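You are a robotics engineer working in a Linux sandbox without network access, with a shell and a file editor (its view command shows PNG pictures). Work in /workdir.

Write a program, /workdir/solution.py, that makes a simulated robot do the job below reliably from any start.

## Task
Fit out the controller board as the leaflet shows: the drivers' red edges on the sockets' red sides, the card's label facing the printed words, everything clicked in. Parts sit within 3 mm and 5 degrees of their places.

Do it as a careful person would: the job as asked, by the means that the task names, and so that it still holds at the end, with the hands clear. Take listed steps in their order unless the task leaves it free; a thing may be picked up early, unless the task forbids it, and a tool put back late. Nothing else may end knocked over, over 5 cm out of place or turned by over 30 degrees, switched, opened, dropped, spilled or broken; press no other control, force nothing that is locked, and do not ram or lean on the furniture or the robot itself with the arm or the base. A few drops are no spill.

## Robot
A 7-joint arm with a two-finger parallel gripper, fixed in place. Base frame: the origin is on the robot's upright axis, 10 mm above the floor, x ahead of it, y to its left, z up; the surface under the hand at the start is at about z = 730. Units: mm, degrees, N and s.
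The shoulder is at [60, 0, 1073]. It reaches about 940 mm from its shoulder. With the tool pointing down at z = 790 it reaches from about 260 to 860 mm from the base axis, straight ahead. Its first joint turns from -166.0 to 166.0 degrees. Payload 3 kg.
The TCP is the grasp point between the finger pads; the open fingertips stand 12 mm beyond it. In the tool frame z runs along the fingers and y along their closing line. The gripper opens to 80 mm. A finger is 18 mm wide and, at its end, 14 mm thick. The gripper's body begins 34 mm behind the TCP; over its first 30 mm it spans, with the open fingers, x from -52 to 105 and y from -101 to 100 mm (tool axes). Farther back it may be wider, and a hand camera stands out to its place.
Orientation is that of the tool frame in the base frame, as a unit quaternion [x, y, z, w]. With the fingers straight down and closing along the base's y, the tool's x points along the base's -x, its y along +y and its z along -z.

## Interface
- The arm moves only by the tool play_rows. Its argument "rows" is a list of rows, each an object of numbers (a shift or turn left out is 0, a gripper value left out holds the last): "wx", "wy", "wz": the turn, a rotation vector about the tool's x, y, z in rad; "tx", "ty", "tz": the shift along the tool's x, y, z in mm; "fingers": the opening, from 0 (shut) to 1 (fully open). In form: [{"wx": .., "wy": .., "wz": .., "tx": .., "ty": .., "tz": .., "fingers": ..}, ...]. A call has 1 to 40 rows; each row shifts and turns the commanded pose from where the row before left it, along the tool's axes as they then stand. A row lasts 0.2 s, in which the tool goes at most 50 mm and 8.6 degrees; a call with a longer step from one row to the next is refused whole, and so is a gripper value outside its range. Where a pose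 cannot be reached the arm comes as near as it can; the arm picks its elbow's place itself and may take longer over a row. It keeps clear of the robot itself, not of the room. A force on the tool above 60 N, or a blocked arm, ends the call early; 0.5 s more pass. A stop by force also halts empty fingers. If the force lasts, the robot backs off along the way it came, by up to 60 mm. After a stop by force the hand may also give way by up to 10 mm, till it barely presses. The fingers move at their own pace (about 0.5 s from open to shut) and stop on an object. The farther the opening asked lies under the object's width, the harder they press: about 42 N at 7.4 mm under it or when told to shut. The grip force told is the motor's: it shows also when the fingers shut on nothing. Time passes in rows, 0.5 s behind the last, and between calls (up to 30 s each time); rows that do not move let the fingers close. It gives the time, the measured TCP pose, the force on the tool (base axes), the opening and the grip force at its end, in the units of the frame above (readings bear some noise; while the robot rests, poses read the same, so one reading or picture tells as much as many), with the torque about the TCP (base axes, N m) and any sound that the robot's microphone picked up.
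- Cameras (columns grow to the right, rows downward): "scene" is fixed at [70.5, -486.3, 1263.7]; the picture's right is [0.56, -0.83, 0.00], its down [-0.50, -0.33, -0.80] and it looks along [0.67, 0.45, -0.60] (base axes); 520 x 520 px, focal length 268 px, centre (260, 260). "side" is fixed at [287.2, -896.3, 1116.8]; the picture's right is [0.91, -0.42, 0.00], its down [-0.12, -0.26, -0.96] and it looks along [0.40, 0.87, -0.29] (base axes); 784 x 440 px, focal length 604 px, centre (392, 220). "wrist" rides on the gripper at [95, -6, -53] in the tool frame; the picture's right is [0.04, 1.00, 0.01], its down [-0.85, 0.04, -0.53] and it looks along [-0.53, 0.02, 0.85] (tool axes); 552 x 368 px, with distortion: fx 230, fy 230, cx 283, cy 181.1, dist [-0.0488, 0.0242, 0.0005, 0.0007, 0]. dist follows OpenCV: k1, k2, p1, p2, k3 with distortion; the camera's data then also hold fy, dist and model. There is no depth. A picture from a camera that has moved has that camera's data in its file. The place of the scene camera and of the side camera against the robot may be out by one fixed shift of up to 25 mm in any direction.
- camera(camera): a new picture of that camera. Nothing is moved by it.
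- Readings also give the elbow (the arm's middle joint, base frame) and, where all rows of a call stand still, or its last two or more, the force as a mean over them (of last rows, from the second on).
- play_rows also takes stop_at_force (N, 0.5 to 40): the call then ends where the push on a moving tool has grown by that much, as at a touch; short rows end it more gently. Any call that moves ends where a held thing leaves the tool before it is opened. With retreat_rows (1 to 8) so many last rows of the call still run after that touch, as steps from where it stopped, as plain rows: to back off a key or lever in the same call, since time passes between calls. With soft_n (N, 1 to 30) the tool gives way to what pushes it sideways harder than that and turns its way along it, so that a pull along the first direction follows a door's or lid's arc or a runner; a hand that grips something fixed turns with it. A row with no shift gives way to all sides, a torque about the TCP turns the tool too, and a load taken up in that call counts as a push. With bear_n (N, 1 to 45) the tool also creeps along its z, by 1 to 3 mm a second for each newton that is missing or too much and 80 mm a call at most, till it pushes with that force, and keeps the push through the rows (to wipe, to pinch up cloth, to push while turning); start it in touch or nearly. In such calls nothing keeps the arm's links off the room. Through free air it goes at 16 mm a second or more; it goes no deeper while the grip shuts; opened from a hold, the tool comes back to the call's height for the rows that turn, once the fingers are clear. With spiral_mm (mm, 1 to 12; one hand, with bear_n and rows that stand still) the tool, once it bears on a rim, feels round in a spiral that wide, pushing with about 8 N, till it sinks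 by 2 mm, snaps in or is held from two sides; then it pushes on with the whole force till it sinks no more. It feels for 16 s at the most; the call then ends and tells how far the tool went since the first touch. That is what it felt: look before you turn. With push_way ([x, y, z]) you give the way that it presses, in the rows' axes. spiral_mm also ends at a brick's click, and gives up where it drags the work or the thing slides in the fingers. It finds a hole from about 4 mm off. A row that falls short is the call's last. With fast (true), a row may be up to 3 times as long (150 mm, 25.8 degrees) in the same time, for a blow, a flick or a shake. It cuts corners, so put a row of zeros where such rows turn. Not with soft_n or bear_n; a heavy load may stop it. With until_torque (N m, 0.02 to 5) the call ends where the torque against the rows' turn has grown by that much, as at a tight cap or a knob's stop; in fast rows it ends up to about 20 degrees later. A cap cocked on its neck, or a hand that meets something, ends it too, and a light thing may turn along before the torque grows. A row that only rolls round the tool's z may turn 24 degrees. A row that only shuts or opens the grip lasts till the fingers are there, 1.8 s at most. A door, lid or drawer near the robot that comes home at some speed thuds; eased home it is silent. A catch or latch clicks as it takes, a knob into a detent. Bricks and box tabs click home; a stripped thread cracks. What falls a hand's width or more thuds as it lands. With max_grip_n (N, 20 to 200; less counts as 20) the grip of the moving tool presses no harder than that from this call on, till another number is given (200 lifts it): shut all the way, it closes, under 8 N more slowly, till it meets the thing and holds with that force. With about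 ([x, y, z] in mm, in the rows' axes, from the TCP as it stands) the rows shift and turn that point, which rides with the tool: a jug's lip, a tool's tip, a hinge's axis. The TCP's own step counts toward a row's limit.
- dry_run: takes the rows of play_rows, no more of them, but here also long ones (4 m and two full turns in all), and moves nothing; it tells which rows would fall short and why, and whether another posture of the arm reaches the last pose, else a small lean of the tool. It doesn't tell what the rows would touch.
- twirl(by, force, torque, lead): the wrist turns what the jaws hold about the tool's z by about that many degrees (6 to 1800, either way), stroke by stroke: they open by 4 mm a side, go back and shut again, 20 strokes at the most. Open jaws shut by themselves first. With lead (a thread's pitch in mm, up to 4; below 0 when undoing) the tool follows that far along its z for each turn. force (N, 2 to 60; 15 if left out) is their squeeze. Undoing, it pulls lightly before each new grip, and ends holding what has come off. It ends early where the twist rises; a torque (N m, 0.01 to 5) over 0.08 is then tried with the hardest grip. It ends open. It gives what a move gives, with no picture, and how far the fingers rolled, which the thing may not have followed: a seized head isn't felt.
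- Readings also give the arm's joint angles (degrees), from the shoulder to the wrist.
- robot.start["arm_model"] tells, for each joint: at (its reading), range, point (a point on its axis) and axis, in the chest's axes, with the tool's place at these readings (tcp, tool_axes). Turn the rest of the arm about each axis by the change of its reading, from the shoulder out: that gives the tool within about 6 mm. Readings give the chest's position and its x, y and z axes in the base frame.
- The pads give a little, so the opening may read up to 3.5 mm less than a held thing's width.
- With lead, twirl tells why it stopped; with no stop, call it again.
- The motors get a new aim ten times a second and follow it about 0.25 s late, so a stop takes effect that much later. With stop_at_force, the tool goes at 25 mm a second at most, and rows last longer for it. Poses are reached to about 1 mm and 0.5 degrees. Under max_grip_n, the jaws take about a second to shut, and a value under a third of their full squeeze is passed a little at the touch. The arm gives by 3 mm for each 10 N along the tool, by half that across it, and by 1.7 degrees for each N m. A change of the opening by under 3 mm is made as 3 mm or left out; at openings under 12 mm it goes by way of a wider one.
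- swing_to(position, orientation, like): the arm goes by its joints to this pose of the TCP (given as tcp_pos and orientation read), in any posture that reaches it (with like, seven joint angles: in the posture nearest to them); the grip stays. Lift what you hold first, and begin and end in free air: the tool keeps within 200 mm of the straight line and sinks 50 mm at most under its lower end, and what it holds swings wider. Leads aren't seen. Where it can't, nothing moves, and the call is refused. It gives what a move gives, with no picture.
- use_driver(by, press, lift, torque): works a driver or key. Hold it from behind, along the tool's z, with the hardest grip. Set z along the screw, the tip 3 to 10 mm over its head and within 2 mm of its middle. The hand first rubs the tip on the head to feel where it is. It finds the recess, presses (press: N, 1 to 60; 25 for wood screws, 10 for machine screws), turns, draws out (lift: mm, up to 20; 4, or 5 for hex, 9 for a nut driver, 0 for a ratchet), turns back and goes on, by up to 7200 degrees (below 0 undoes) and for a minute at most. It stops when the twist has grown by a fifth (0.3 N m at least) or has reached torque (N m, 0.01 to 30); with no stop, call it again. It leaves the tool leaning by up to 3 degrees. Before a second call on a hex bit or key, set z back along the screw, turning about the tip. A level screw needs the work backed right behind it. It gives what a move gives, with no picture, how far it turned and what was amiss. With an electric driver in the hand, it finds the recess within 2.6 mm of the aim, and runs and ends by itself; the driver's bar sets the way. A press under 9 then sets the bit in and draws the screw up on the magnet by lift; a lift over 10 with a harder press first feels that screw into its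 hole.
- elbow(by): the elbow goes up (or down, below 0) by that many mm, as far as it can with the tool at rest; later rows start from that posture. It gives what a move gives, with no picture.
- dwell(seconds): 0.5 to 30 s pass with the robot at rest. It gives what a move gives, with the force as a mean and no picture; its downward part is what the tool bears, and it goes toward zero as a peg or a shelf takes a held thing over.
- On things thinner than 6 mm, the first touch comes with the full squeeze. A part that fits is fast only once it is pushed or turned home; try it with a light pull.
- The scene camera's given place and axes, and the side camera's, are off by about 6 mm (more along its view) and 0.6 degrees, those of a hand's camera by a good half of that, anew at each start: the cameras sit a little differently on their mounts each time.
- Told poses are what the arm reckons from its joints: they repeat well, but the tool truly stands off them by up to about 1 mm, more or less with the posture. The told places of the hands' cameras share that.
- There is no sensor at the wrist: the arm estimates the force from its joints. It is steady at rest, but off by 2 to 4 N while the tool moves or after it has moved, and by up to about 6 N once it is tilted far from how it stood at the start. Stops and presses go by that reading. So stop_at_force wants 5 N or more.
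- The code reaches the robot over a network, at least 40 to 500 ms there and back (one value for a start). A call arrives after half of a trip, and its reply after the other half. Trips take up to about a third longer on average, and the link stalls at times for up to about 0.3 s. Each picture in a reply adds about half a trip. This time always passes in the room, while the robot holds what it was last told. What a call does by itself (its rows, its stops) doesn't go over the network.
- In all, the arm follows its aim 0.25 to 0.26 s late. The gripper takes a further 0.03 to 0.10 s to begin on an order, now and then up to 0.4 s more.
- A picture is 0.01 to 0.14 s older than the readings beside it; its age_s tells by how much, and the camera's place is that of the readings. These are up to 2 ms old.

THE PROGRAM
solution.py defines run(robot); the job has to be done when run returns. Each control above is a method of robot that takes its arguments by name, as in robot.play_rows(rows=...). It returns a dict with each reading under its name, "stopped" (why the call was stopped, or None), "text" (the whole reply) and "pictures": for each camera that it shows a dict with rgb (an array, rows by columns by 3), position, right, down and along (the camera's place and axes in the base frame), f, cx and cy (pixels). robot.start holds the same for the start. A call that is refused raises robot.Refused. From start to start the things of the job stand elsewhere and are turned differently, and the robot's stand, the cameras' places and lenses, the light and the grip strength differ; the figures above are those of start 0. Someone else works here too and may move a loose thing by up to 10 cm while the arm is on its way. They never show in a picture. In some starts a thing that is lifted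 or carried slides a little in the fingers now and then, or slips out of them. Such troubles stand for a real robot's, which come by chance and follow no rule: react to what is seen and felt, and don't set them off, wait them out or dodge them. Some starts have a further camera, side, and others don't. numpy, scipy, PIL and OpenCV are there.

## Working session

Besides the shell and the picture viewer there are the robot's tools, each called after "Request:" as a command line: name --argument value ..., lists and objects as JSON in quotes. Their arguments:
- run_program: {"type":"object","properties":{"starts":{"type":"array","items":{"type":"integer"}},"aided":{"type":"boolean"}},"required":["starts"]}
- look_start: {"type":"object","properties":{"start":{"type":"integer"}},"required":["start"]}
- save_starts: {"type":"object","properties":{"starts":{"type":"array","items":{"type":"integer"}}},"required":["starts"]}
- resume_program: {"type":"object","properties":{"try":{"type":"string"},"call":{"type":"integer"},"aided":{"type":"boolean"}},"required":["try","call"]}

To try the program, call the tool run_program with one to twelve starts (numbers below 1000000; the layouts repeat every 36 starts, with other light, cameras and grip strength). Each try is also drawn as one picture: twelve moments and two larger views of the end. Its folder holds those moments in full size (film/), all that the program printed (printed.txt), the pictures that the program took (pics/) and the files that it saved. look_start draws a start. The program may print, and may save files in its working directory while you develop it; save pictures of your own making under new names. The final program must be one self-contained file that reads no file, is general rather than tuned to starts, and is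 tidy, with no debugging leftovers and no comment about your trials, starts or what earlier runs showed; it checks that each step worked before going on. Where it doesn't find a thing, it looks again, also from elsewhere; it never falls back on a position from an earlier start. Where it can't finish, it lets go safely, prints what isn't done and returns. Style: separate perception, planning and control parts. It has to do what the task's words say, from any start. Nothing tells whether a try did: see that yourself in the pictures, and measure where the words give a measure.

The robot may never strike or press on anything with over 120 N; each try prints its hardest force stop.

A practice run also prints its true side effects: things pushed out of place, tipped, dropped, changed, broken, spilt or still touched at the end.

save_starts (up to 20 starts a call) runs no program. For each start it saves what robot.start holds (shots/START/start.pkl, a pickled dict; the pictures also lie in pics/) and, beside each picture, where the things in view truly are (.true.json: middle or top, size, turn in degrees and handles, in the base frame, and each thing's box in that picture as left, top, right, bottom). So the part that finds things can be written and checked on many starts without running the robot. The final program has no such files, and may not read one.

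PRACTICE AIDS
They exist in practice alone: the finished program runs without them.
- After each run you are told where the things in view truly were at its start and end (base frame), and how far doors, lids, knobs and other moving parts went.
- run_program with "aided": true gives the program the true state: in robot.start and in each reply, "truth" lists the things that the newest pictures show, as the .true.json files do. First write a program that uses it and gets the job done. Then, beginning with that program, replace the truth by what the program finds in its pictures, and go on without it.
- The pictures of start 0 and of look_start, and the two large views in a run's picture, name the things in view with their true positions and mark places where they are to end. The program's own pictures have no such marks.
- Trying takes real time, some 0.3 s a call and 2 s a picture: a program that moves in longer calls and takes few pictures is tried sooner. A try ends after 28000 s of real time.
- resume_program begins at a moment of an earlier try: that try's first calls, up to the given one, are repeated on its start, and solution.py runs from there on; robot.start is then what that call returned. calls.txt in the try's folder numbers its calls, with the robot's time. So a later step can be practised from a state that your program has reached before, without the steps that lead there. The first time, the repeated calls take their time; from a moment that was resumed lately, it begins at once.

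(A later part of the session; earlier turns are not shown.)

```bash
cd /workdir && cat src/30_parts.py
```

```text
# ======================================================================================
# Perception: colours and parts
# ======================================================================================

# Hue with its half width, then the ranges of saturation and of brightness against the wood.
SHADES = {
    "red": (2, 13, 0.4, 1, 0, 9), "orange": (24, 9, 0.52, 1, 0, 9), "yellow": (48, 8, 0.52, 1, 0, 9),
    "gold": (40, 12, 0.35, 1, 0, 9), "blue": (220, 12, 0.45, 1, 0, 9), "navy": (252, 34, 0.2, 1, 0, 0.9),
    "teal": (183, 14, 0.32, 1, 0.45, 9), "pcb": (140, 25, 0.25, 1, 0, 0.8), "white": (0, 180, 0, 0.16, 0.5, 9),
    "steel": (0, 180, 0, 0.18, 0.28, 9), "grey": (0, 180, 0, 0.15, 0.15, 1.1), "black": (0, 180, 0, 0.3, 0, 0.42),
    "label": (0, 180, 0, 0.2, 0.3, 9),
}


def within(value, low, high, softness):
    return np.exp(-0.5 * (np.maximum(np.maximum(low - value, value - high), 0) / softness) ** 2)


class Palette:
    """The colours of the bare surfaces as this camera shows them under this light."""

    def __init__(self, views, kit, scale):
        def colour(xs, ys, z):
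            points = apply(kit, scale * np.array(list(itertools.product(xs, ys, [z]))))
            rgb = np.vstack([view.rgb[view.pixel(view.project(points[view.sees(points)]))] for view in views]) + 1
            return np.median(rgb / rgb.mean(1, keepdims=True), axis=0) * np.median(rgb.mean(1))

        grey = colour(range(-100, 101, 10), (-62, 62), 4.9)
        self.balance = np.float32(grey.mean() / grey * [0.99, 0.99, 1.02])
        floors = {"wood": colour(range(-280, 281, 10), (-78, 120), 0), "mat": colour(range(-150, 50, 10), (-130, -170), -9),
                  "table": colour(range(-340, -100, 10), (150, 180), -9), "pcb": colour(range(-80, 81, 5), (-15, 3), 9.4)}
        self.floors = {name: self.hsv(rgb[None, None])[:, 0, 0] for name, rgb in floors.items()}

    def hsv(self, rgb):
        return np.moveaxis(cv2.cvtColor(np.float32(rgb) * self.balance, cv2.COLOR_RGB2HSV), -1, 0)


class Evidence:
    """For each pixel of a view: how well a material fits it, against what is known to lie there."""

    def __init__(self, view, world, known, cell):
        self.hue, self.saturation, value = world.palette.hsv(view.rgb)
        self.noise = 2 / (value + 5)
        fits = {name: self.tinted(hue, 0, 0.8 * saturation, 1.12 * saturation)
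                for name, (hue, saturation, _) in world.palette.floors.items()}
        fits["wood"] *= view.cover(world.kit.pose, world.kit.shape.boxes[:1], 4)
        fits["pcb"] *= view.cover(world.board.pose, world.board.shape.boxes[:1], 4)
        albedo = np.array([floor[2] for floor in world.palette.floors.values()])[np.argmax(list(fits.values()), 0)]
        light = np.where(view.clear, value / albedo, np.median(value / albedo))
        light = cv2.medianBlur(np.uint8(np.clip(128 * light, 4, 255)), 2 * int(22 / cell) + 1) / np.float32(128)
        self.brightness = value / (light * world.palette.floors["wood"][2])
        fits["table"] *= ~view.cover(world.kit.pose, world.kit.shape.boxes[:1], -2)
        self.floor = np.max([fit * within(value / (light * world.palette.floors[name][2]), 0.6, 1.5, 0.1)
                             for name, fit in fits.items()], 0)
        self.open, self.taken, self.cache = view.clear.copy(), np.zeros_like(value), {}
        for thing in known:
            for material in set(thing.shape.materials) - {"wood", "pcb"}:
                mask = view.cover(thing.pose, thing.shape.boxes[[m == material for m in thing.shape.materials]], 1.0)
                if material is None:
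                    self.open &= ~mask
                elif mask.any():
                    self.taken = np.maximum(self.taken, mask * self.fit(material))

    def tinted(self, hue, spread, pale, full):
        apart = np.radians(np.maximum(np.abs(wrap(self.hue - np.float32(hue))) - spread, 0))
        return (within(self.saturation * np.cos(apart), pale, full, 0.04 + self.noise)
                * within(self.saturation * np.sin(apart), 0, 0, 0.03 + self.noise))

    def fit(self, material):
        if material not in self.cache:
            *tint, dark, bright = SHADES[material]
            fit = self.tinted(*tint) * within(self.brightness, dark, bright, 0.08)
            self.cache[material] = np.maximum(fit, 0.55 * self.fit("black")) if material == "navy" else fit
        return self.cache[material]

    def strange(self):
        return self.open * (1 - np.maximum(self.floor, self.taken))

    def of(self, material):
        """From -1, the bare floor, to 1, this material and nothing known."""
        fit, explained = self.fit(material), np.maximum(self.floor, self.taken)
        vote = (fit - explained - 0.4 * (1 - fit) * (1 - explained)) * (1 - 0.6 * self.taken) * self.open
        return np.float32(0.15 + 0.3 * vote if material == "gold" else vote) * self.open


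class PoseScore:
    """How well a shape at many poses near a point covers its colours in some views."""

    def __init__(self, views, world, known, shape, point):
        self.shape, self.point, self.cell = shape, point, max(0.55, shape.radius / 70)
        near = [(thing.pose, thing.boxes_near(point, shape.radius + 35)) for thing in known]
        self.near = [(T, boxes) for T, boxes in near if len(boxes)]
        self.cuts = [view.cut_out(point, shape.radius + 20, self.cell) for view in views]
        self.evidence = [Evidence(cut, world, known, self.cell) for cut in self.cuts]
        self.sharp = [[evidence.of(material) for material in shape.skin.materials] for evidence in self.evidence]
        self.blur(0.5)

    def blur(self, pixels):
        self.maps = [np.array([cv2.GaussianBlur(image, (0, 0), pixels) for image in images]) for images in self.sharp]

    def __call__(self, rots, middles, unhidden=itertools.repeat(True)):
        """The area that fits less the area that does not, and the whole area shown, for each pose."""
        skin, score, area = self.shape.skin, 0, 0
        points = np.float32(skin.points - self.shape.middle).T
        for cut, maps, free in zip(self.cuts, self.maps, unhidden):
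            sight, size = cut.eye - middles, maps.shape[1]
            side = np.float32(unit(np.einsum("ni,nij->nj", sight, rots)))
            weight = np.maximum(side @ skin.areas.T, 0) * skin.shows[(side @ skin.SIDES.T).argmax(1)] * free
            q = (np.float32(cut.pose[:3, :3].T @ rots).reshape(-1, 3) @ points).reshape(len(rots), 3, -1)
            q -= np.float32(sight @ cut.pose[:3, :3])[..., None]
            uv = np.clip(q[:, :2] * (np.float32(cut.focal[0]) / q[:, 2:]) + size / 2, 0, size - 1).astype(np.int32)
            votes = maps.ravel()[(np.int32(skin.material) * size + uv[:, 1]) * size + uv[:, 0]]
            nearness = ((cut.eye - self.point) ** 2).sum() / (sight ** 2).sum(1) / len(self.cuts)
            score, area = score + nearness * (weight * votes).sum(1), area + nearness * weight.sum(1)
        return score, area

    def unhidden(self, T):
        """For each view, the patches of the skin that no known thing hides."""
        points = apply(T, self.shape.skin.points)
        return [~hidden(points, cut.eye, self.near, 1.2) for cut in self.cuts]

    def at(self, T):
        score, area = self(T[None, :3, :3], apply(T, self.shape.middle)[None], self.unhidden(T))
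        return score[0], max(area[0], 30)

    def pattern(self, T):
        """How alike the pattern of colours on the shape's skin is to the drawing's, from -1 to 1."""
        skin, sums = self.shape.skin, np.zeros(3)
        drawn = hues([COLOURS[material] for material in skin.materials])[skin.material] * [1, 1, 4]
        for cut, free in zip(self.cuts, self.unhidden(T)):
            side, pixel = unit(apply(inverse(T), cut.eye) - self.shape.middle), cut.pixel(cut.project(apply(T, skin.points)))
            weight = np.maximum(skin.areas @ side, 0) * skin.shows[(skin.SIDES @ side).argmax()] * cut.clear[pixel] * free + 1e-9
            a, b = (tones - np.average(tones, 0, weight) for tones in (drawn, hues(cut.rgb[pixel]) * [1, 1, 4]))
            sums += [weight @ product.sum(1) for product in (a * b, a * a + 0.01, b * b + 0.01)]
        return sums[0] / np.sqrt(sums[1] * sums[2])

    def spill(self, T, colour):
        """How much of a colour shows just outside the shape's outline."""
        rings = [cut.cover(T, self.shape.boxes, 5) & ~cut.cover(T, self.shape.boxes, 1.5) for cut in self.cuts]
        k = self.shape.skin.materials.index(colour)
        return sum((maps[k][ring] > 0.5).sum() for maps, ring in zip(self.sharp, rings)) / (np.sum(rings) + 1)

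    def climb(self, rots, middles, stages):
        """Random steps uphill from many poses, fewer and finer stage by stage. Gives poses, the best first."""
        dice = np.random.default_rng(0)
        for keep, tries, mm, degrees, blur, rounds in stages:
            self.blur(blur)
            best = distinct(rots, middles, self(rots, middles)[0], keep)
            rots, middles = rots[best], middles[best]
            for _ in range(rounds):
                steps = dice.normal(size=(len(rots), tries, 6)) * dice.uniform(0, 1, (len(rots), tries, 2)).repeat(3, -1)
                steps[:, 0] = 0
                turned = Rotation.from_rotvec(np.radians(degrees) * steps[..., 3:].reshape(-1, 3)).as_matrix()
                rots = turned @ rots.repeat(tries, 0)
                middles = (middles[:, None] + mm * steps[..., :3]).reshape(-1, 3)
                best = self(rots, middles)[0].reshape(-1, tries).argmax(1) + np.arange(0, len(rots), tries)
                rots, middles = rots[best], middles[best]
        best = distinct(rots, middles, self(rots, middles)[0], len(rots))
        return [pose(rots[i], middles[i] - rots[i] @ self.shape.middle) for i in best]


def distinct(rots, middles, scores, count):
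    """Indices of the best poses that are not alike."""
    left, chosen = np.argsort(-scores), []
    while len(left) and len(chosen) < count:
        chosen.append(left[0])
        alike = (rots[left] * rots[left[0]]).sum((1, 2)) > 1 + 2 * np.cos(np.radians(22))
        left = left[~(alike & (np.linalg.norm(middles[left] - middles[left[0]], axis=1) < 5))]
    return chosen


ALL_TURNS = Rotation.random(1500, random_state=0).as_matrix()
CLIMB = ((70, 10, 2.0, 14, 2.5, 3), (24, 16, 1.3, 9, 1.5, 4), (6, 40, 0.7, 5, 0.7, 5))


def lay(face, T=np.eye(4)):
    """T's orientation after the least turn that brings a face's outward normal straight down."""
    normal = T[:3, :3] @ face
    axis = np.cross(normal, -EZ)
    return turn(axis if np.linalg.norm(axis) > 1e-6 else EX, angle(normal, -EZ)) @ pose(T[:3, :3])


def rested(shape, T, face, floor):
    """The shape lying on a face on a level floor, its middle where it is at T."""
    flat = lay(face, T)
    at = apply(T, shape.middle) - apply(flat, shape.middle)
    return shift(*at[:2], floor - apply(flat, shape.corners)[:, 2].min()) @ flat


def first_guesses(part, point, levels):
    """Turns and middles: the part turned any way with its main colour at the point, and resting near the point."""
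    shape = part.shape
    key = shape.skin.points[shape.skin.material == shape.skin.materials.index(part.colour)].mean(0)
    rots, middles = list(ALL_TURNS), list(point + ALL_TURNS @ (shape.middle - key))
    for face, yaw in itertools.product(shape.rests, range(0, 360, 20)):
        rot = (turn(EZ, yaw) @ lay(face))[:3, :3]
        height = ((shape.corners - shape.middle) @ face).max()
        for x, y, level in itertools.product((-5, 0, 5), (-5, 0, 5), levels):
            rots.append(rot)
            middles.append((point[0] + x, point[1] + y, level + height))
    return np.array(rots), np.array(middles)


Sighting = collections.namedtuple("Sighting", "merit pose resting colour pattern edges")


class Finder:
    """Fits a part to some views of the place round a point."""

    def __init__(self, views, world, part, point):
        self.views, self.world, self.part, self.point, self.shape = views, world, part, point, part.shape
        self.score = PoseScore(views, world, world.known(part), part.shape, point)

    def search(self):
        """The likeliest of all poses."""
        levels = self.world.levels(self.part)
        poses = self.score.climb(*first_guesses(self.part, self.point, levels), CLIMB)
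        best, area = self.score.at(poses[0])
        guesses = [(T, True) for T in self.world.slots(self.part) if np.linalg.norm(apply(T, self.shape.middle) - self.point) < 15]
        for T in (T for T in poses if self.score.at(T)[0] > best - 0.2 * area):
            guesses.append((T, False))
            low = apply(T, self.shape.corners)[:, 2].min()
            for face, floor, way in itertools.product(self.shape.rests, levels, (np.eye(4), HALF_TURN)):
                if angle(T[:3, :3] @ face, -EZ) < 32 and abs(low - floor) < 7:
                    middle = apply(T, self.shape.middle)
                    flat = rested(self.shape, shift(middle) @ way @ shift(-middle) @ T, face, floor)
                    new = not any(resting and np.less(gap(flat @ twin, U), (1.2, 8)).all() for U, resting in guesses for twin in self.part.ways)
                    if new and (way is not HALF_TURN or self.score.at(flat)[0] > best - 0.4 * area):
                        guesses.append((flat, True))
        return max((self.refine(T, resting, area) for T, resting in guesses), key=lambda sighting: sighting.merit)

    def refine(self, T, resting, area=None, loyalty=0.0):
        """Fit the edges from a pose and rate the result. The other way round is taken if it fits better by loyalty."""
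        score, area = self.score, area or self.score.at(T)[1]
        sigma = (2, 2, 0.15, 0.2, 0.2, 6) if resting else (2, 2, 2, 8, 8, 6)
        for reaches in ((4, 3), (2.5, 2, 1.5)):
            if len(self.part.ways) == 1:
                T = max(T, T @ HALF_TURN, key=lambda U: score.at(U)[0] / area + 0.5 * score.pattern(U) + loyalty * (U is T))
            T, edges = fit_edges(self.views, self.shape, T, reaches, sigma, others=score.near)
        hull = apply(T, np.vstack([self.shape.corners, self.shape.skin.points]))
        air = min([hull[:, 2].min() - self.world.table] + [box_distance(apply(inverse(U), hull), boxes).min() for U, boxes in score.near])
        slotted = angle(T[:3, 2], EZ) < 20 and any(gap(T, slot)[0] < 7 for slot in self.world.slots(self.part))
        adrift = -3 if slotted else np.clip(abs(air) - 0.8, 0, 6)
        colour, pattern = score.at(T)[0] / area, score.pattern(T)
        merit = colour + 0.5 * pattern + edges + 0.1 * resting - 0.07 * adrift - 1.5 * score.spill(T, self.part.colour)
        return Sighting(merit, T, resting, colour, pattern, edges)


def find_hold(views, world, part, hold):
    """How a part sits in the fingers, from views taken while holding it; it can only have slid or turned between the pads."""
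    middle = apply(hold, part.shape.middle)
    slips = np.array(list(itertools.product(np.arange(-9, 9.1, 1.0), np.arange(-5, 15.1, 1.0), np.arange(-40, 41, 5))))
    rots = Rotation.from_rotvec(np.radians(slips[:, 2:]) * EY).as_matrix() @ hold[:3, :3]
    middles = middle + slips[:, :1] * EX + slips[:, 1:2] * EZ
    merit = -0.012 * np.linalg.norm(slips * [1, 1, 0.3], axis=1)
    for view in views:
        score = PoseScore([view], world, world.known(part), part.shape, apply(view.tool, middle + 4 * EZ))
        merit += score(view.tool[:3, :3] @ rots, apply(view.tool, middles))[0] / max(score.at(view.tool @ hold)[1], 80) / len(views)
    best = merit.argmax()
    found = pose(rots[best], middles[best] - rots[best] @ part.shape.middle)
    found, edges = fit_edges([view.in_tool_frame() for view in views], part.shape, found, (3, 2, 1.5), (1.5, 0.3, 1.5, 0.5, 3, 0.5))
    return Sighting(merit[best] + edges, found, False, merit[best], slips[best], edges)
```

```bash
cd /workdir && cat src/35_world.py src/40_arm_model.py
```

```text
def find_leaflet(views, kit, table):
    """The pose of the leaflet behind the kit: where its eight pictures show as dark patches."""
    cell = 7
    sheet = floor_grid((210, 120), cell) + [0, 130, 0]
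    template = np.float32(np.any([(np.abs(sheet[..., :2] - (x, y)) < (w / 2, h / 2)).all(-1)
                                  for x, y, w, h in LEAFLET_PICTURES], 0))
    template -= template.mean()
    strip = floor_grid((650, 120), cell) + [0, 130, 0]
    inks = []
    for view in views:
        grey = view.rgb.mean(-1) + 5
        paper = cv2.morphologyEx(grey, cv2.MORPH_CLOSE, np.ones((61, 61), np.uint8))
        inks.append(np.float32((np.clip(1 - grey / paper, 0, 0.3) - 0.12) * view.clear))
    best = (-np.inf, None)
    for y, yaw in itertools.product(range(125, 330, 5), range(-21, 22, 2)):
        foot = kit @ shift(100, y, table - kit[2, 3]) @ turn(EZ, yaw)
        points = apply(foot @ turn(EX, LEAFLET_SLOPE), strip)
        likeness = cv2.matchTemplate(sum(view.sample(view.project(points), ink) for view, ink in zip(views, inks)),
                                     template, cv2.TM_CCORR)[0]
        if likeness.max() > best[0]:
            best = (likeness.max(), foot @ shift(cell * (likeness.argmax() - len(likeness) // 2), 0, 0))
    return best[1]


def best_views(views, point, count):
    """Near views of a point from different sides."""
    left, chosen = [view for view in views if view.sees(point + 12 * sphere_points(8)).mean() > 0.7], []
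    while left and len(chosen) < count:
        chosen.append(max(left, key=lambda view: min([35] + [angle(view.eye - point, other.eye - point) for other in chosen])
                          / np.linalg.norm(view.eye - point) ** 2))
        left.remove(chosen[-1])
    return chosen


class World:
    """What is known of the things on the table."""

    def __init__(self, views, kit, scale):
        self.scale, self.table = scale, kit[2, 3] - 9 * scale
        self.palette = Palette(views, kit, scale)
        self.kit, self.board = Thing(Shape(draw_kit(), scale, 2.5), kit), Thing(Shape(draw_controller(), scale, 2.0), kit)
        self.leaflet, self.heaps = Thing(Shape(draw_leaflet(), 1.0, 50)), None
        self.parts, self.seats = list_kit(scale)

    def known(self, *but):
        things = (self.kit, self.board, self.leaflet, self.heaps, *self.parts)
        return [thing for thing in things if thing and thing.pose is not None and thing not in but]

    def levels(self, part):
        """Heights at which a part's foot may rest: on the table, on the wood, in or on its holder."""
        return [self.table + self.scale * z for z in (0, 9, *{"fan": [18.7], "fuse": [10.5]}.get(part.kind, []))]

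    def stands(self, kind):
        """Poses of a part in the kit's holders for its kind."""
        return [self.kit.pose @ shift(self.scale * np.array(at)) for at in {"fuse": FUSE_STANDS, "card": [CARD_STAND]}.get(kind, [])]

    def home(self, seat):
        return self.board.pose @ seat.home

    def slots(self, part):
        """Poses of a part in the holders and the free seats that take it."""
        return self.stands(part.kind) + [self.home(seat) for seat in self.seats if seat.shape is part.shape and not seat.part]

    def refit(self, thing, views):
        """Follow a slide of the kit or the controller. Tells whether its edges were found."""
        others = [(other.pose, other.shape.boxes) for other in self.known(thing, self.leaflet, self.heaps)]
        T, share = fit_edges(views, thing.shape, thing.pose, (7, 4, 2.5, 1.5), (3, 3, 0.01, 0.001, 0.001, 0.6), others=others)
        if share > 0.5:
            if gap(T, thing.pose)[0] > 2:
                self.kit.pose = self.board.pose = T
            thing.pose = T
        return share > 0.5


class Survey:
    """Where, seen from many views, colours show that nothing known accounts for."""
    GRID = 4

    def __init__(self, views, world, colours, around=None, half=(600, 330)):
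        self.views, self.world = views, world
        self.floor = floor_grid(half, self.GRID) + (0 if around is None else apply(inverse(world.kit.pose), around) * [1, 1, 0])
        self.points = apply(world.kit.pose, self.floor + np.arange(-6, 37, 6)[:, None, None, None] * EZ)
        self.layers, self.pixels, self.weights = [], [], []
        for view in views:
            evidence = Evidence(view, world, world.known(), (view.eye[2] - world.table) / view.focal[0])
            layers = {colour: np.maximum(evidence.of(colour), 0) ** 2 for colour in colours} | {None: evidence.strange()}
            self.layers.append({key: cv2.GaussianBlur(np.float32(layer), (0, 0), 2) for key, layer in layers.items()})
            self.pixels.append(np.int32(np.ravel_multi_index(view.pixel(view.project(self.points)), view.clear.shape)))
            self.weights.append(np.float32(evidence.open.flat[self.pixels[-1]] / ((self.points - view.eye) ** 2).sum(-1)))

    def votes(self, colour):
        return (sum(weight * layers[colour].ravel()[pixels] for layers, pixels, weight in zip(self.layers, self.pixels, self.weights))
                / (sum(self.weights) + 5e-6))

    def strike_out(self, thing):
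        for view, layers in zip(self.views, self.layers) if thing.pose is not None else ():
            mask = view.cover(thing.pose, thing.shape.boxes, 7)
            for layer in layers.values():
                layer[mask] = 0

    def places(self, part, count):
        """The points where a part's colour shows most."""
        votes = self.votes(part.colour)
        flat = votes.max(0)
        labels, _ = ndimage.label(flat > 0.3)
        too_large = (np.bincount(labels.ravel())[labels] > 16 * (part.shape.radius / self.GRID) ** 2) & (labels > 0)
        flat = ndimage.gaussian_filter(flat * ~ndimage.binary_dilation(too_large, iterations=2), 11 if part.kind == "fan" else 0.7)
        peaks = sorted(map(tuple, np.argwhere((flat == ndimage.maximum_filter(flat, 7)) & (flat > 0.015))), key=lambda at: -flat[at])
        points = (self.points[3 if part.kind == "fan" else votes[:, row, column].argmax(), row, column] for row, column in peaks)
        return list(itertools.islice((point for point in points if len(best_views(self.views, point, 2)) > 1), count))

    def sight(self, part, count):
        """The best fit of a part at the places where its colour shows most, or None."""
        sightings = []
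        for point in self.places(part, count):
            sightings.append(Finder(best_views(self.views, point, 4), self.world, part, point).search())
            if sightings[-1].merit > LEAST_MERIT[part.kind] + 0.2:
                break
        return max(sightings, key=lambda sighting: sighting.merit, default=None)

    def heaps(self):
        """Large unknown things, such as a cloth, as steps that rise toward their middle."""
        labels, _ = ndimage.label(ndimage.binary_opening(self.votes(None)[0] > 0.6, iterations=2))
        large = ndimage.binary_fill_holes((labels > 0) & (np.bincount(labels.ravel())[labels] * self.GRID ** 2 > 2500))
        inside, blocks = ndimage.distance_transform_edt(ndimage.binary_dilation(large, iterations=2)) * self.GRID, []
        for (depth, height), row in itertools.product(((0, 30), (14, 60), (30, 90)), range(0, len(inside), 3)):
            for (run,) in ndimage.find_objects(ndimage.label(inside[row] > depth)[0]):
                low, high = self.floor[row, run.start], self.floor[row, run.stop - 1]
                blocks.append((None, np.array([low - [2, 6, 9], high + [2, 6, height - 9]])))
        return Thing(Shape((blocks, []), 1.0), self.world.kit.pose) if blocks else Thing(None)


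SEARCH_ORDER = ("teal", "blue", "orange", "navy", "red", "yellow")
LEAST_MERIT = {"driver": 0.95, "fuse": 1.05, "card": 0.9, "plug": 1.2, "fan": 1.0}


def red_side(views, world, seat):
    """-1 or 1: the side of a driver's socket, along the controller's x, that is red."""
    def redness(side):
        points = apply(world.board.pose, seat.home[:3, 3] + world.scale * np.array([(side * 3, y, -2.5) for y in (-6, 0, 6)]))
        return np.mean(np.concatenate([hues(view.rgb[view.pixel(view.project(points[view.sees(points)]))])[:, 0] for view in views]))

    return max((-1, 1), key=redness)


def colour_misses(views, world, part):
    """Whether the views show bare floor where a part is thought to be."""
    views = [view for view in views if view.sees(part.middle + 15 * sphere_points(8)).all() and np.linalg.norm(view.eye - part.middle) < 300]
    if not views:
        return False
    score, area = PoseScore(views, world, world.known(part), part.shape, part.middle).at(part.pose)
    return score < -0.55 * area


# ======================================================================================
# Planning: the arm's reach and the hand's ways
# ======================================================================================

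DOWN = pose(np.diag([-1.0, 1.0, -1.0]))


def hand(at, yaw, tilt=0.0):
    """The tool pointing down, turned by yaw; a tilt above 0 lowers its camera side."""
    return shift(at) @ turn(EZ, yaw) @ DOWN @ turn(EY, -tilt)


def eye_at(eye, yaw, tilt, bracket):
    """The tool pose that has the camera, which sits at bracket in the tool frame, at a point."""
    return hand(eye, yaw, tilt) @ shift(-bracket)


def raised(T, by):
    return shift(0, 0, by) @ T


def hand_yaw(T):
    """The tool's yaw, counted the way round that the last joint allows."""
    middle = heading(T[:3, 3]) + 45
    return middle + wrap(heading(T[:3, 1]) - 90 - middle)


def between(A, B, step=40.0, degrees=8.0):
    """Poses on the straight way from A to B, without A."""
    yaw_a, yaw_b = hand_yaw(A), hand_yaw(B)
    lean_a, lean_b = (turn(EZ, -yaw_a) @ A)[:3, :3], (turn(EZ, -yaw_b) @ B)[:3, :3]
    lean, way = rotvec(lean_a.T @ lean_b), B[:3, 3] - A[:3, 3]
    swing = np.linalg.norm(np.degrees(lean_a @ lean) + EZ * (yaw_b - yaw_a))
    count = max(1, int(np.ceil(max(np.linalg.norm(way) / step, swing / degrees))))
    return [pose(turn(EZ, yaw_a + f * (yaw_b - yaw_a))[:3, :3] @ lean_a @ cv2.Rodrigues(f * lean)[0], A[:3, 3] + f * way)
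            for f in np.arange(1, count + 1) / count]


class Kinematics:
    def __init__(self, start):
        model = start["arm_model"]
        chest = pose(np.transpose(start["chest axes"]), start["chest position"])
        self.rest, self.limits = np.array(model["at"], float), np.array(model["range"], float)
        self.points, self.axes = apply(chest, model["point"]), unit(model["axis"]) @ chest[:3, :3].T
        self.tool = chest @ pose(Rotation.from_matrix(np.transpose(model["tool_axes"])).as_matrix(), model["tcp"])

    def forward(self, joints):
        """The tool's pose, and a point on each joint's axis with that axis."""
        rot, at = np.eye(3), np.zeros(3)
        points, axes = [], []
        for point, axis, change in zip(self.points, self.axes, np.radians(joints - self.rest)):
            points.append(rot @ point + at)
            axes.append(rot @ axis)
            rot = rot @ cv2.Rodrigues(axis * change)[0]
            at = points[-1] - rot @ point
        return pose(rot, at) @ self.tool, np.array(points), np.array(axes)

    def stretch(self, T):
        """The least distance of the wrist from the shoulder for a tool pose, as a share of the arm's length."""
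        way = T[..., :3, 3] - 207 * T[..., :3, 2] - self.points[1]
        along = (way * T[..., :3, 2]).sum(-1)
        return np.hypot(along, np.sqrt(np.maximum((way ** 2).sum(-1) - along ** 2, 0)) - 88) / 719

    def posture(self, T):
        """Joint angles for a tool pose with the elbow up and room to the joints' limits, or None."""
        if self.stretch(T) > 0.985:
            return None
        way = heading(T[:3, 3] - 207 * T[:3, 2] - self.points[0])
        joints = np.array([way, 25, 0, 105, 0, 50, way - hand_yaw(T)])
        pull = np.array([0, 0, 3e-3, 0, 2e-4, 0, 0])
        for ease in (1,) * 9 + (0.1, 0.01, 0.0, 0.0):
            now, points, axes = self.forward(joints)
            error = np.r_[(T[:3, 3] - now[:3, 3]) / 300, cv2.Rodrigues(T[:3, :3] @ now[:3, :3].T)[0][:, 0]]
            slopes = np.c_[np.cross(axes, now[:3, 3] - points) / 300, axes].T
            step = np.linalg.solve(slopes.T @ slopes + np.diag(ease * (pull + 0.005) + 1e-5),
                                   slopes.T @ error - ease * pull * np.radians(joints))
            joints = joints + np.degrees(step) * min(1, 0.6 / (np.abs(step).max() + 1e-9))
        off = gap(self.forward(joints)[0], T)
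        inside = (joints > self.limits[:, 0] + 8).all() and (joints < self.limits[:, 1] - 8).all()
        return joints if inside and off[0] < 1 and off[1] < 0.5 else None
```

```bash
cd /workdir && cat src/50_plan.py src/60_arm.py
```

```text
BODY = box_points([box((40, 200), (-45, -34)), box((62, 204), (-100, -45)), box((24, 60), (-75, -47), -40),
                   box((56, 30), (-80, -58), 48), box((20, 36), (-80, -50), 86), box((7, 36), (-85, -58), 99.5),
                   box((7, 36), (-90, -66), 106.5)], 7)
WRIST = np.array([(58 * np.cos(a), 58 * np.sin(a), z) for a in np.arange(0, 6.2, 0.35) for z in range(-260, -100, 25)])
HAND_OUTLINE = np.vstack([BODY[::3], WRIST, box_points([box((18, 110), (-34, 12))], 18)])


class Terrain:
    """The height of everything known, on a 1 mm grid in the kit's frame."""
    HALF = np.array([720, 540])

    def __init__(self, world, *but):
        self.frame = inverse(world.kit.pose)
        self.heights = np.full(2 * self.HALF[::-1] + 1, world.table - world.kit.pose[2, 3], np.float32)
        blocks = np.vstack([apply(self.frame @ thing.pose, corners(thing.shape.boxes)) for thing in world.known(*but)])
        for block in sorted(blocks, key=lambda points: points[:, 2].max()):
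            outline = cv2.convexHull(np.int32(np.rint(4 * (block[:, :2] + self.HALF))))
            cv2.fillConvexPoly(self.heights, outline, float(block[:, 2].max()), shift=2)
        self.widened = {0: self.heights}

    def sink(self, poses, points, margin):
        """For each pose, how far it must rise to get the points above everything within the margin."""
        if margin not in self.widened:
            brush = cv2.getStructuringElement(cv2.MORPH_ELLIPSE, (2 * margin + 1,) * 2)
            self.widened[margin] = cv2.dilate(self.heights, brush)
        T = np.float32(self.frame @ poses)
        q = T[..., :3, :3] @ np.float32(points).T + T[..., :3, 3:]
        x, y = (np.clip(q[..., k, :] + (half + 0.5), 0, 2 * half).astype(np.int32) for k, half in enumerate(self.HALF.tolist()))
        return (self.widened[margin][y, x] - q[..., 2, :]).max(-1)

    def flight(self, poses, load):
        """For each pose, how far it must rise to pass well over everything, also over parts not yet seen."""
        points = np.vstack([HAND_OUTLINE, load])
        T = self.frame @ poses
        lowest = (T[..., 2, :3] @ points.T).min(-1) + T[..., 2, 3]
        return np.maximum(self.sink(poses, points, 22) + 10, 42 - lowest)


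@functools.lru_cache(maxsize=64)
def pad_points(width, opening, margin):
    """The room that the fingers sweep between two openings."""
    shut, wide = finger_boxes(min(width + 2 * margin + 1.5, opening)), finger_boxes(opening)
    swept = np.stack([np.minimum(shut[:, 0], wide[:, 0]), np.maximum(shut[:, 1], wide[:, 1])], 1)
    points = box_points(swept, 2.5 + margin / 2)
    return points[box_distance(points + 0.5 * EZ, swept) > -0.1]


def grip_choices(part, scale):
    """Where the pads may close on a part: the axis, the block and a penalty."""
    boxes, whole = part.shape.boxes, np.array([part.shape.corners.min(0), part.shape.corners.max(0)])
    if part.kind == "driver":
        board, sink = scale * box((15.2, 20.3), (-2.5, 1.6)), scale * box((9, 14), (3, 14.5))
        return [(1, board, 0), (0, board, 0), (1, sink, 0.2), (0, sink, 0.2), (2, scale * box((9, 14), (-8.5, 14.5)), 0.35)]
    if part.kind == "fuse":
        body = scale * box((19, 4.6), (3, 12.3))
        return [(0, body, 0), (1, body, 0), (2, whole, 0.4)]
    if part.kind == "card":
        top = scale * box((24, 2.1), (16, 32))
        return [(0, top, 0.05), (1, top, 0), (2, whole, 0.1)]
    return [(0, boxes[0], 0), (1, boxes[0], 0)] + ([(2, whole, 0.3)] if part.kind == "plug" else [])


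def seating_hold(part, scale):
    """The part's pose in the tool frame while it is pushed home, and its width between the pads."""
    height, width = {"driver": (1.6 * scale + 13.6, 14), "fuse": (14, 5), "card": (20.5 * scale + 12, 2.1),
                     "plug": (15, 12.6), "fan": (13.8, 40)}[part.kind]
    return inverse(hand((0, 0, height), 180)), width * scale


def tilt_for(hold, face):
    """The hand's tilt that brings a face of the held part down, and by how much that face then still leans."""
    x, y, z = hold[:3, :3] @ face
    return np.degrees(np.arctan2(x, z)), np.degrees(np.arcsin(min(abs(y), 1)))


NO_LOAD = np.zeros((0, 3))
Grasp = collections.namedtuple("Grasp", "merit tool opening width hold bite")
Place = collections.namedtuple("Place", "tool entry")


class Planner:
    """Chooses views, grasps, places and routes that keep the hand clear and in reach."""
    SETTLES = {"driver": 15, "plug": 3, "fuse": 3, "card": 3, "fan": 12}

    def __init__(self, kinematics, world):
        self.kinematics, self.world = kinematics, world
        self.bench = self.list_bench()

    def reaches(self, T, terrain=None):
        joints = self.kinematics.posture(T)
        if joints is None:
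            return False
        _, points, _ = self.kinematics.forward(joints)
        forearm = points[5] + np.array([[0], [120], [240]]) * unit(points[3] - points[5])
        return forearm[0, 2] > self.world.table + 95 and (
            terrain is None or terrain.sink(np.eye(4), (forearm[:, None] + 80 * sphere_points(40)).reshape(-1, 3), 5) < 0)

    def list_bench(self):
        """Spots on the table before the kit, each with a yaw at which the hand can tip both ways; the easiest first."""
        kit, places = self.world.kit.pose, []
        for x, y, side in itertools.product(range(-280, 281, 40), (-160, -200), (90, -90, 60, -60, 120, -120)):
            spot = apply(kit, (x, y, self.world.table - kit[2, 3]))
            yaw = heading(kit[:3, 1]) + side
            if all(self.reaches(hand(spot + 15 * EZ, yaw, tilt)) for tilt in (-55, 38)):
                strain = (abs(np.hypot(*spot[:2]) - 490) / 60 + abs(abs(wrap(yaw - heading(spot))) - 90) / 30
                          + abs(x) / 300 + (side < 0) + (y > -200) / 2 + (abs(side) != 90))
                places.append((strain, spot, yaw))
        return [place[1:] for place in sorted(places, key=lambda place: place[0])]

    def route(self, A, B, load=NO_LOAD):
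        """Poses from A up, over everything and down to B, or None."""
        terrain, routes = Terrain(self.world), []
        hub = apply(self.world.kit.pose, (0, -90, 70))
        detours = ([], [pose(A[:3, :3], hub), pose(B[:3, :3], hub)], [hand(hub, hand_yaw(A)), hand(hub, hand_yaw(B))])
        for vias in detours:
            stops = [A, *vias, B]
            poses = np.array([A] + [T for pair in zip(stops, stops[1:]) for T in between(*pair, 35)])
            heights = poses[:, 2, 3] + np.maximum(terrain.flight(poses, load), 0)
            poses[:, 2, 3] = np.minimum(np.maximum.accumulate(heights), np.maximum.accumulate(heights[::-1])[::-1])
            if self.kinematics.stretch(poses).max() < 0.985:
                routes.append((heights.max() + 60 * len(vias), poses))
        best, fewest = None, 3
        for _, poses in sorted(routes, key=lambda route: route[0]):
            doubts = sum(not self.reaches(T) for T in poses[1::4]) if fewest else 0
            if doubts < fewest:
                best, fewest = [poses[0], *poses, poses[-1], B], doubts
        return best

    def viewpoints(self, point, yaw, size=0.0, load=NO_LOAD):
        """Two tool poses, as near a yaw as may be, that show a point from aslant and outside the hand's shadow."""
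        terrain, options = Terrain(self.world), []
        for change in range(-165, 181, 15):
            middle = hand(point + (55 + size) * EZ, yaw + change)
            poses = np.array([middle @ shift(size - 62, side, 0) for side in (-48, 48)])
            lift = max(terrain.flight(poses, load).max(), 0)
            options.append((lift + 0.35 * abs(change), raised(poses, lift)))
        for _, poses in sorted(options, key=lambda option: option[0]):
            if all(self.reaches(raised(T, 15), terrain) for T in poses):
                return list(poses)
        return []

    def overlook(self, eye, bracket, yaw):
        """A tool pose with the camera at or near a point, looking down, or None."""
        terrain, front = Terrain(self.world), heading(self.world.kit.pose[:3, 1])
        yaws = sorted((front, front + 180), key=lambda option: abs(hand_yaw(hand(eye, option)) - yaw)) + [heading(eye) + 175]
        for nearer, option in itertools.product((0, 40, 80, 120), yaws):
            T = eye_at(eye - nearer * unit(eye * [1, 1, 0]), option, -20, bracket)
            if terrain.flight(T, NO_LOAD) < 0 and self.reaches(raised(T, 15), terrain):
                return T
        return None

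    def grasps(self, part, terrain):
        """All ways to take a part as it lies, the best first."""
        found, cloud = [], box_points(part.shape.boxes, max(2, part.shape.radius / 12))
        for axis, block, penalty in grip_choices(part, self.world.scale):
            way, centre, width = part.pose[:3, axis], apply(part.pose, block.mean(0)), block[1, axis] - block[0, axis]
            lean = 90 - angle(way, EZ)
            if abs(lean) > 42:
                continue
            roll, across = np.clip(lean, -14, 14) * (abs(lean) > 6), unit(np.cross(way, EZ))
            gripped = shift(centre) @ turn(across, roll - lean) @ shift(-centre) @ part.pose
            tools = np.array([shift(centre + slide * across) @ turn(across, roll) @ hand((0, 0, 0), heading(way) + side, tilt) @ shift(0, 0, -5)
                              for side in (90, -90) for tilt in (-56, -52, -48, -42, -30, -15, 0, 15, 26, 33, 37) for slide in range(-10, 11, 2)])
            faces, _, cell = list(face_grid(block, 0.9, False))[2 * axis]
            wider = cloud[np.abs(cloud[:, axis] - block[:, axis].mean()) > width / 2 + 0.8]
            span = 2 * np.abs((apply(part.pose, cloud) - centre) @ gripped[:3, axis]).max() if part.kind != "fan" else width
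            body = np.maximum(terrain.sink(tools, np.vstack([BODY, WRIST]), 5) + 1.5, 0)
            for margin, play, cramped in ((4, 13, 0), (2, 9, 0.1), (0, 5, 0.3)):
                lifted = tools.copy()
                lifted[:, 2, 3] += np.maximum(body, terrain.sink(tools, pad_points(width, span + play, margin), margin) + 0.6)
                into = np.linalg.inv(lifted) @ gripped
                bite = np.clip(pad_depth(into, faces) / 2.5, 0, 1).sum(1) / min(len(faces), 45 / cell)
                bite *= (pad_depth(into, wider) < -0.7).all(1)
                off = np.linalg.norm((into @ np.r_[block.mean(0), 1])[:, :3] - 5 * EZ, axis=1)
                merit = (np.sqrt(np.minimum(bite, 1)) - 0.02 * off - 0.25 * (1 + lifted[:, 2, 2])
                         - 0.012 * abs(lean - roll) - 0.008 * abs(roll) - penalty - cramped)
                found += [Grasp(merit[i], lifted[i], span + play, width, into[i], bite[i]) for i in np.flatnonzero(bite > 0.005)]
        return sorted(found, key=lambda grasp: -grasp.merit)

    def seating_grasp(self, part, at, seat, terrain):
        """The grasp from which an upright part goes straight into its seat, or None."""
        hold, width = seating_hold(part, self.world.scale)
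        if angle(at[:3, 2], EZ) > 14:
            return None
        for (margin, play), hand_way, part_way in itertools.product(((2, 11), (0, 6)), (np.eye(4), HALF_TURN), part.ways):
            tool = at @ part_way @ inverse(hold @ hand_way)
            if (self.fits(tool, width, width + play, margin, terrain) < 0 and self.reaches(tool, terrain)
                    and self.reaches(raised(tool, 70)) and self.reaches(self.world.home(seat) @ inverse(hold @ hand_way))):
                return Grasp(1, tool, width + play, width, hold @ hand_way, 1)
        return None

    def may_seat(self, part, grasp):
        """Whether a part still sits in the fingers well enough to be pushed home."""
        now, planned = inverse(grasp.hold), inverse(seating_hold(part, self.world.scale)[0])
        return gap(now, planned)[0] < 5 and angle(now[:3, 2], planned[:3, 2]) < 7

    @staticmethod
    def fits(tool, width, opening, margin, terrain):
        """How far the hand must rise from a pose to have room to open; below 0 it has."""
        return max(terrain.sink(tool, pad_points(width, opening, margin), margin) + 0.3,
                   terrain.sink(tool, np.vstack([BODY, WRIST]), 5) + 1.2)

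    def on_bench(self, part, grasp, tilt, aligned, drop, terrain, places):
        """The places on the bench at which the hand can let a part go with a tilt, dropping it by drop at most."""
        for spot, yaw in places:
            tool = hand((0, 0, 0), 0, tilt)
            tool = turn(EZ, yaw - aligned * heading((tool @ grasp.hold)[:3, 2])) @ tool
            held = apply(tool @ grasp.hold, part.shape.corners)
            tool = shift(*(spot - held.mean(0))[:2], spot[2] - held[:, 2].min() + 0.3) @ tool
            lift = max(self.fits(tool, grasp.width, grasp.width + 14, 2, terrain), 0)
            room = part.kind == "fan" or max(terrain.sink(hand(spot + 18 * EZ, yaw, lean), BODY, 5) for lean in (-52, 34)) < 0
            if (lift <= drop and room and terrain.sink(tool @ grasp.hold, part.shape.skin.points, 22) < 0
                    and self.reaches(tool, terrain)):
                yield Place(raised(tool, lift), 0)

    def stand_place(self, part, grasp, seat, terrain):
        """Where the held part can be left upright, ready for its seating grasp, or None."""
        upright, lean = tilt_for(grasp.hold, -EZ)
        settles = self.SETTLES[part.kind]
        if lean > settles or not -62 - settles < upright < 46 + settles:
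            return None
        if part.kind in ("fuse", "card"):
            tools = [stand @ way @ inverse(grasp.hold) for stand in self.world.stands(part.kind) for way in (np.eye(4), HALF_TURN)]
            lifts = [max(self.fits(tool, grasp.width, grasp.width + 10, 2, terrain), 0.5) for tool in tools]
            entry = self.world.scale * (6.4 if part.kind == "fuse" else 9.8)
            places = (Place(raised(tool, lift), entry - lift) for tool, lift in zip(tools, lifts)
                      if lift < 2 and self.reaches(tool, terrain) and self.reaches(raised(tool, 60)))
        else:
            tilts = [upright - np.sign(upright) * min(left, abs(upright)) for left in np.linspace(0, settles, 4)]
            tilts = [tilt for tilt in tilts if floor_gap(part, grasp, tilt) < 0.5][:1]
            places = (place for tilt in tilts for place in self.on_bench(part, grasp, tilt, False, 0.6, terrain, self.bench))
        return next((place for place in places if self.seating_grasp(part, stood(place, grasp), seat, terrain)), None)

    def lay_place(self, part, grasp, terrain, sideways, places):
        """Where the held part can be laid on the bench; sideways, it lies ready to be stood up. Or None."""
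        faces = [face for face in part.shape.rests if abs(face[2]) < 0.35 or not sideways]
        tilt, lean = min((tilt_for(grasp.hold, face) for face in faces), key=lambda found: abs(found[0]) + 3 * found[1])
        left = abs(tilt - np.clip(tilt, -50, 33))
        if sideways and max(left, lean) > 20:
            return None
        aligned = abs((hand((0, 0, 0), 0, tilt) @ grasp.hold)[2, 2]) < 0.6
        return next(self.on_bench(part, grasp, np.clip(tilt, -50, 33), aligned, 3 if sideways else 12, terrain, places), None)

    def plan(self, part, seat, *ignored):
        """The next grasp that brings a part nearer to its seat, and what it is for: seat, stand, lay or shift."""
        terrain = Terrain(self.world, part, *ignored)
        grasp = self.seating_grasp(part, part.pose, seat, terrain) if seat else None
        if grasp:
            return grasp, "seat"
        grasps = self.grasps(part, terrain)
        for purpose in ("stand", "lay", "shift") if seat else ("clear",):
            fit = [grasp for grasp in grasps if purpose != "stand" or self.may_stand(part, grasp)]
            if purpose == "lay":
                fit = [grasp for grasp in fit if grasp.merit > grasps[0].merit - 0.3 and part.kind != "fan"]
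            for grasp in fit[:150]:
                if (self.reaches(grasp.tool, terrain) and self.reaches(raised(grasp.tool, 60))
                        and self.place(part, grasp, seat, purpose, terrain)):
                    return grasp, purpose
        return None, None

    def may_stand(self, part, grasp):
        """Whether a grasp is sure enough to stand the part up, and the hand can tip that far."""
        upright, lean = tilt_for(grasp.hold, -EZ)
        settles = self.SETTLES[part.kind]
        if lean > settles or not (abs(upright) < 30 or part.resting and grasp.opening > grasp.width + 8):
            return False
        if part.kind in ("fuse", "card"):
            return -56 < upright < 44 and (part.kind == "card" or grasp.bite > 0.05)
        return floor_gap(part, grasp, upright - np.sign(upright) * min(settles, abs(upright))) < 0.5 and grasp.bite > 0.3

    def place(self, part, grasp, seat, purpose, terrain):
        if purpose == "stand":
            return self.stand_place(part, grasp, seat, terrain)
        places = sorted(self.bench, key=lambda place: -np.linalg.norm(place[0] - self.bench[0][0])) if purpose == "clear" else self.bench
        return self.lay_place(part, grasp, terrain, purpose == "lay", places)

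    def hindrance(self, part, seat):
        """A loose part that keeps the hand from another, or None."""
        loose = [other for other in self.world.parts if other is not part and other.pose is not None and not other.seated
                 and np.linalg.norm(other.middle - part.middle) < other.shape.radius + 60]
        loose.sort(key=lambda other: np.linalg.norm(other.middle - part.middle))
        return next((other for other in loose if self.plan(part, seat, other)[0]), loose[0] if loose else None)


def pad_depth(into, points):
    """How far inside the pads' outline points lie, for many poses in the tool frame."""
    q = into[:, :3, :3] @ points.T + into[:, :3, 3:]
    return np.minimum(9 - np.abs(q[:, 0]), 8 - np.abs(q[:, 2] - 4))


def floor_gap(part, grasp, tilt):
    """How far above a level floor a held part still is when the tilted hand is as low as it may go."""
    up = np.array([-np.sin(np.radians(tilt)), 0, -np.cos(np.radians(tilt))])
    lowest = min((BODY @ up).min() - 1.2, (corners(box((18, 0), (-4, 12))) @ up).min() - 0.3)
    return (apply(grasp.hold, part.shape.corners) @ up).min() - lowest


def stood(place, grasp):
    """The pose of a part once it has settled upright."""
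    T = place.tool @ grasp.hold
    return shift(T[:3, 3]) @ lay(-EZ, T)


# ======================================================================================
# Control: the arm
# ======================================================================================

class Trouble(Exception):
    """A step did not go as planned."""


class Arm:
    """Plays rows and keeps track of the pose that the arm is aiming at."""

    def __init__(self, robot):
        self.robot = robot
        self.mount = np.eye(4)
        self.note(robot.start)
        self.aim = self.tool

    def note(self, reply):
        self.tool = pose(Rotation.from_quat(reply["orientation"]).as_matrix(), reply["tcp_pos"])
        self.force, self.joints = np.array(reply["wrist_force"]), np.array(reply["joint angles"])
        self.width, self.stopped, self.text = reply["width"], reply.get("stopped"), reply.get("text", "")

    def heard(self, *sounds):
        return any(sound in line for line in self.text.splitlines() if line.startswith("heard") for sound in sounds)

    def play(self, poses, opening=None, **options):
        """Go through the poses, a row each. Tells whether the arm got through them unstopped."""
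        steps = [inverse(A) @ B for A, B in zip([self.aim, *poses], poses)]
        rows = [dict(zip(("tx", "ty", "tz", "wx", "wy", "wz"), map(float, (*D[:3, 3], *rotvec(D))))) for D in steps]
        if opening is not None:
            rows[0]["fingers"] = float(np.clip(opening / 80, 0, 1))
        for first in range(0, len(rows), 40):
            self.note(self.robot.play_rows(rows=rows[first:first + 40], **options))
            self.aim = poses[first:first + 40][-1]
            if self.stopped or "out of reach" in self.text and np.greater(gap(self.aim, self.tool), 2).any():
                self.aim = self.tool
                return False
        return True

    def through(self, *goals, step=40.0):
        poses = [self.aim]
        for goal in goals:
            poses += between(poses[-1], goal, step)
        return poses[1:]

    def move(self, *goals, step=40.0, opening=None):
        """Move through free air; the measured pose then corrects the belief about the aim."""
        if not self.play(self.through(*goals, step=step), opening):
            raise Trouble(self.stopped or "a pose was out of reach")
        off = inverse(self.aim) @ self.tool
        distance, degrees = gap(self.aim, self.tool)
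        self.aim = self.aim @ twist((0.5 if distance < 2 and degrees < 1 else 1) * np.r_[off[:3, 3], rotvec(off)])

    def settle(self, goal):
        """Go to a pose close by and work off what is left of the error."""
        for _ in range(3):
            self.move(goal, step=10)
            if gap(self.tool, goal)[0] < 0.3:
                break

    def lower(self, goal, step, force):
        """Go to a pose, or till something is touched. Gives how far above the pose the tool then is."""
        self.play(self.through(goal, step=step), stop_at_force=force)
        return self.tool[2, 3] - goal[2, 3]

    def creep(self, goal):
        """Go the last bit down to a pose, and don't lean on what is met. Gives how far above the pose the tool then is."""
        for T in self.through(goal, step=3.1):
            if not self.play(self.through(T, step=1.1)) or self.tool[2, 3] - T[2, 3] > 1.3:
                self.ease()
                break
        return self.tool[2, 3] - goal[2, 3]

    def press(self, rest, force, lowest):
        """Press down, giving way sideways, till a click is heard (True) or the force or the lowest height is reached."""
        for _ in range(30):
            push = self.force - rest
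            if self.heard("snap", "click"):
                return True
            if push[2] > force or self.tool[2, 3] < lowest:
                return False
            if not self.play(self.through(shift(*0.06 * push[:2], -1.8) @ self.aim, step=0.6)):
                return self.heard("snap", "click")
        return False

    def ease(self):
        """Stop pressing."""
        self.play(self.through(self.tool, step=6))

    def back_off(self):
        self.play(self.through(raised(self.aim, 20), step=10))

    def grip(self, opening, **options):
        self.play([self.aim], opening, **options)

    def look(self):
        return View(self.robot.camera(camera="wrist")["pictures"]["wrist"], self.tool, self.width, self.mount)
```

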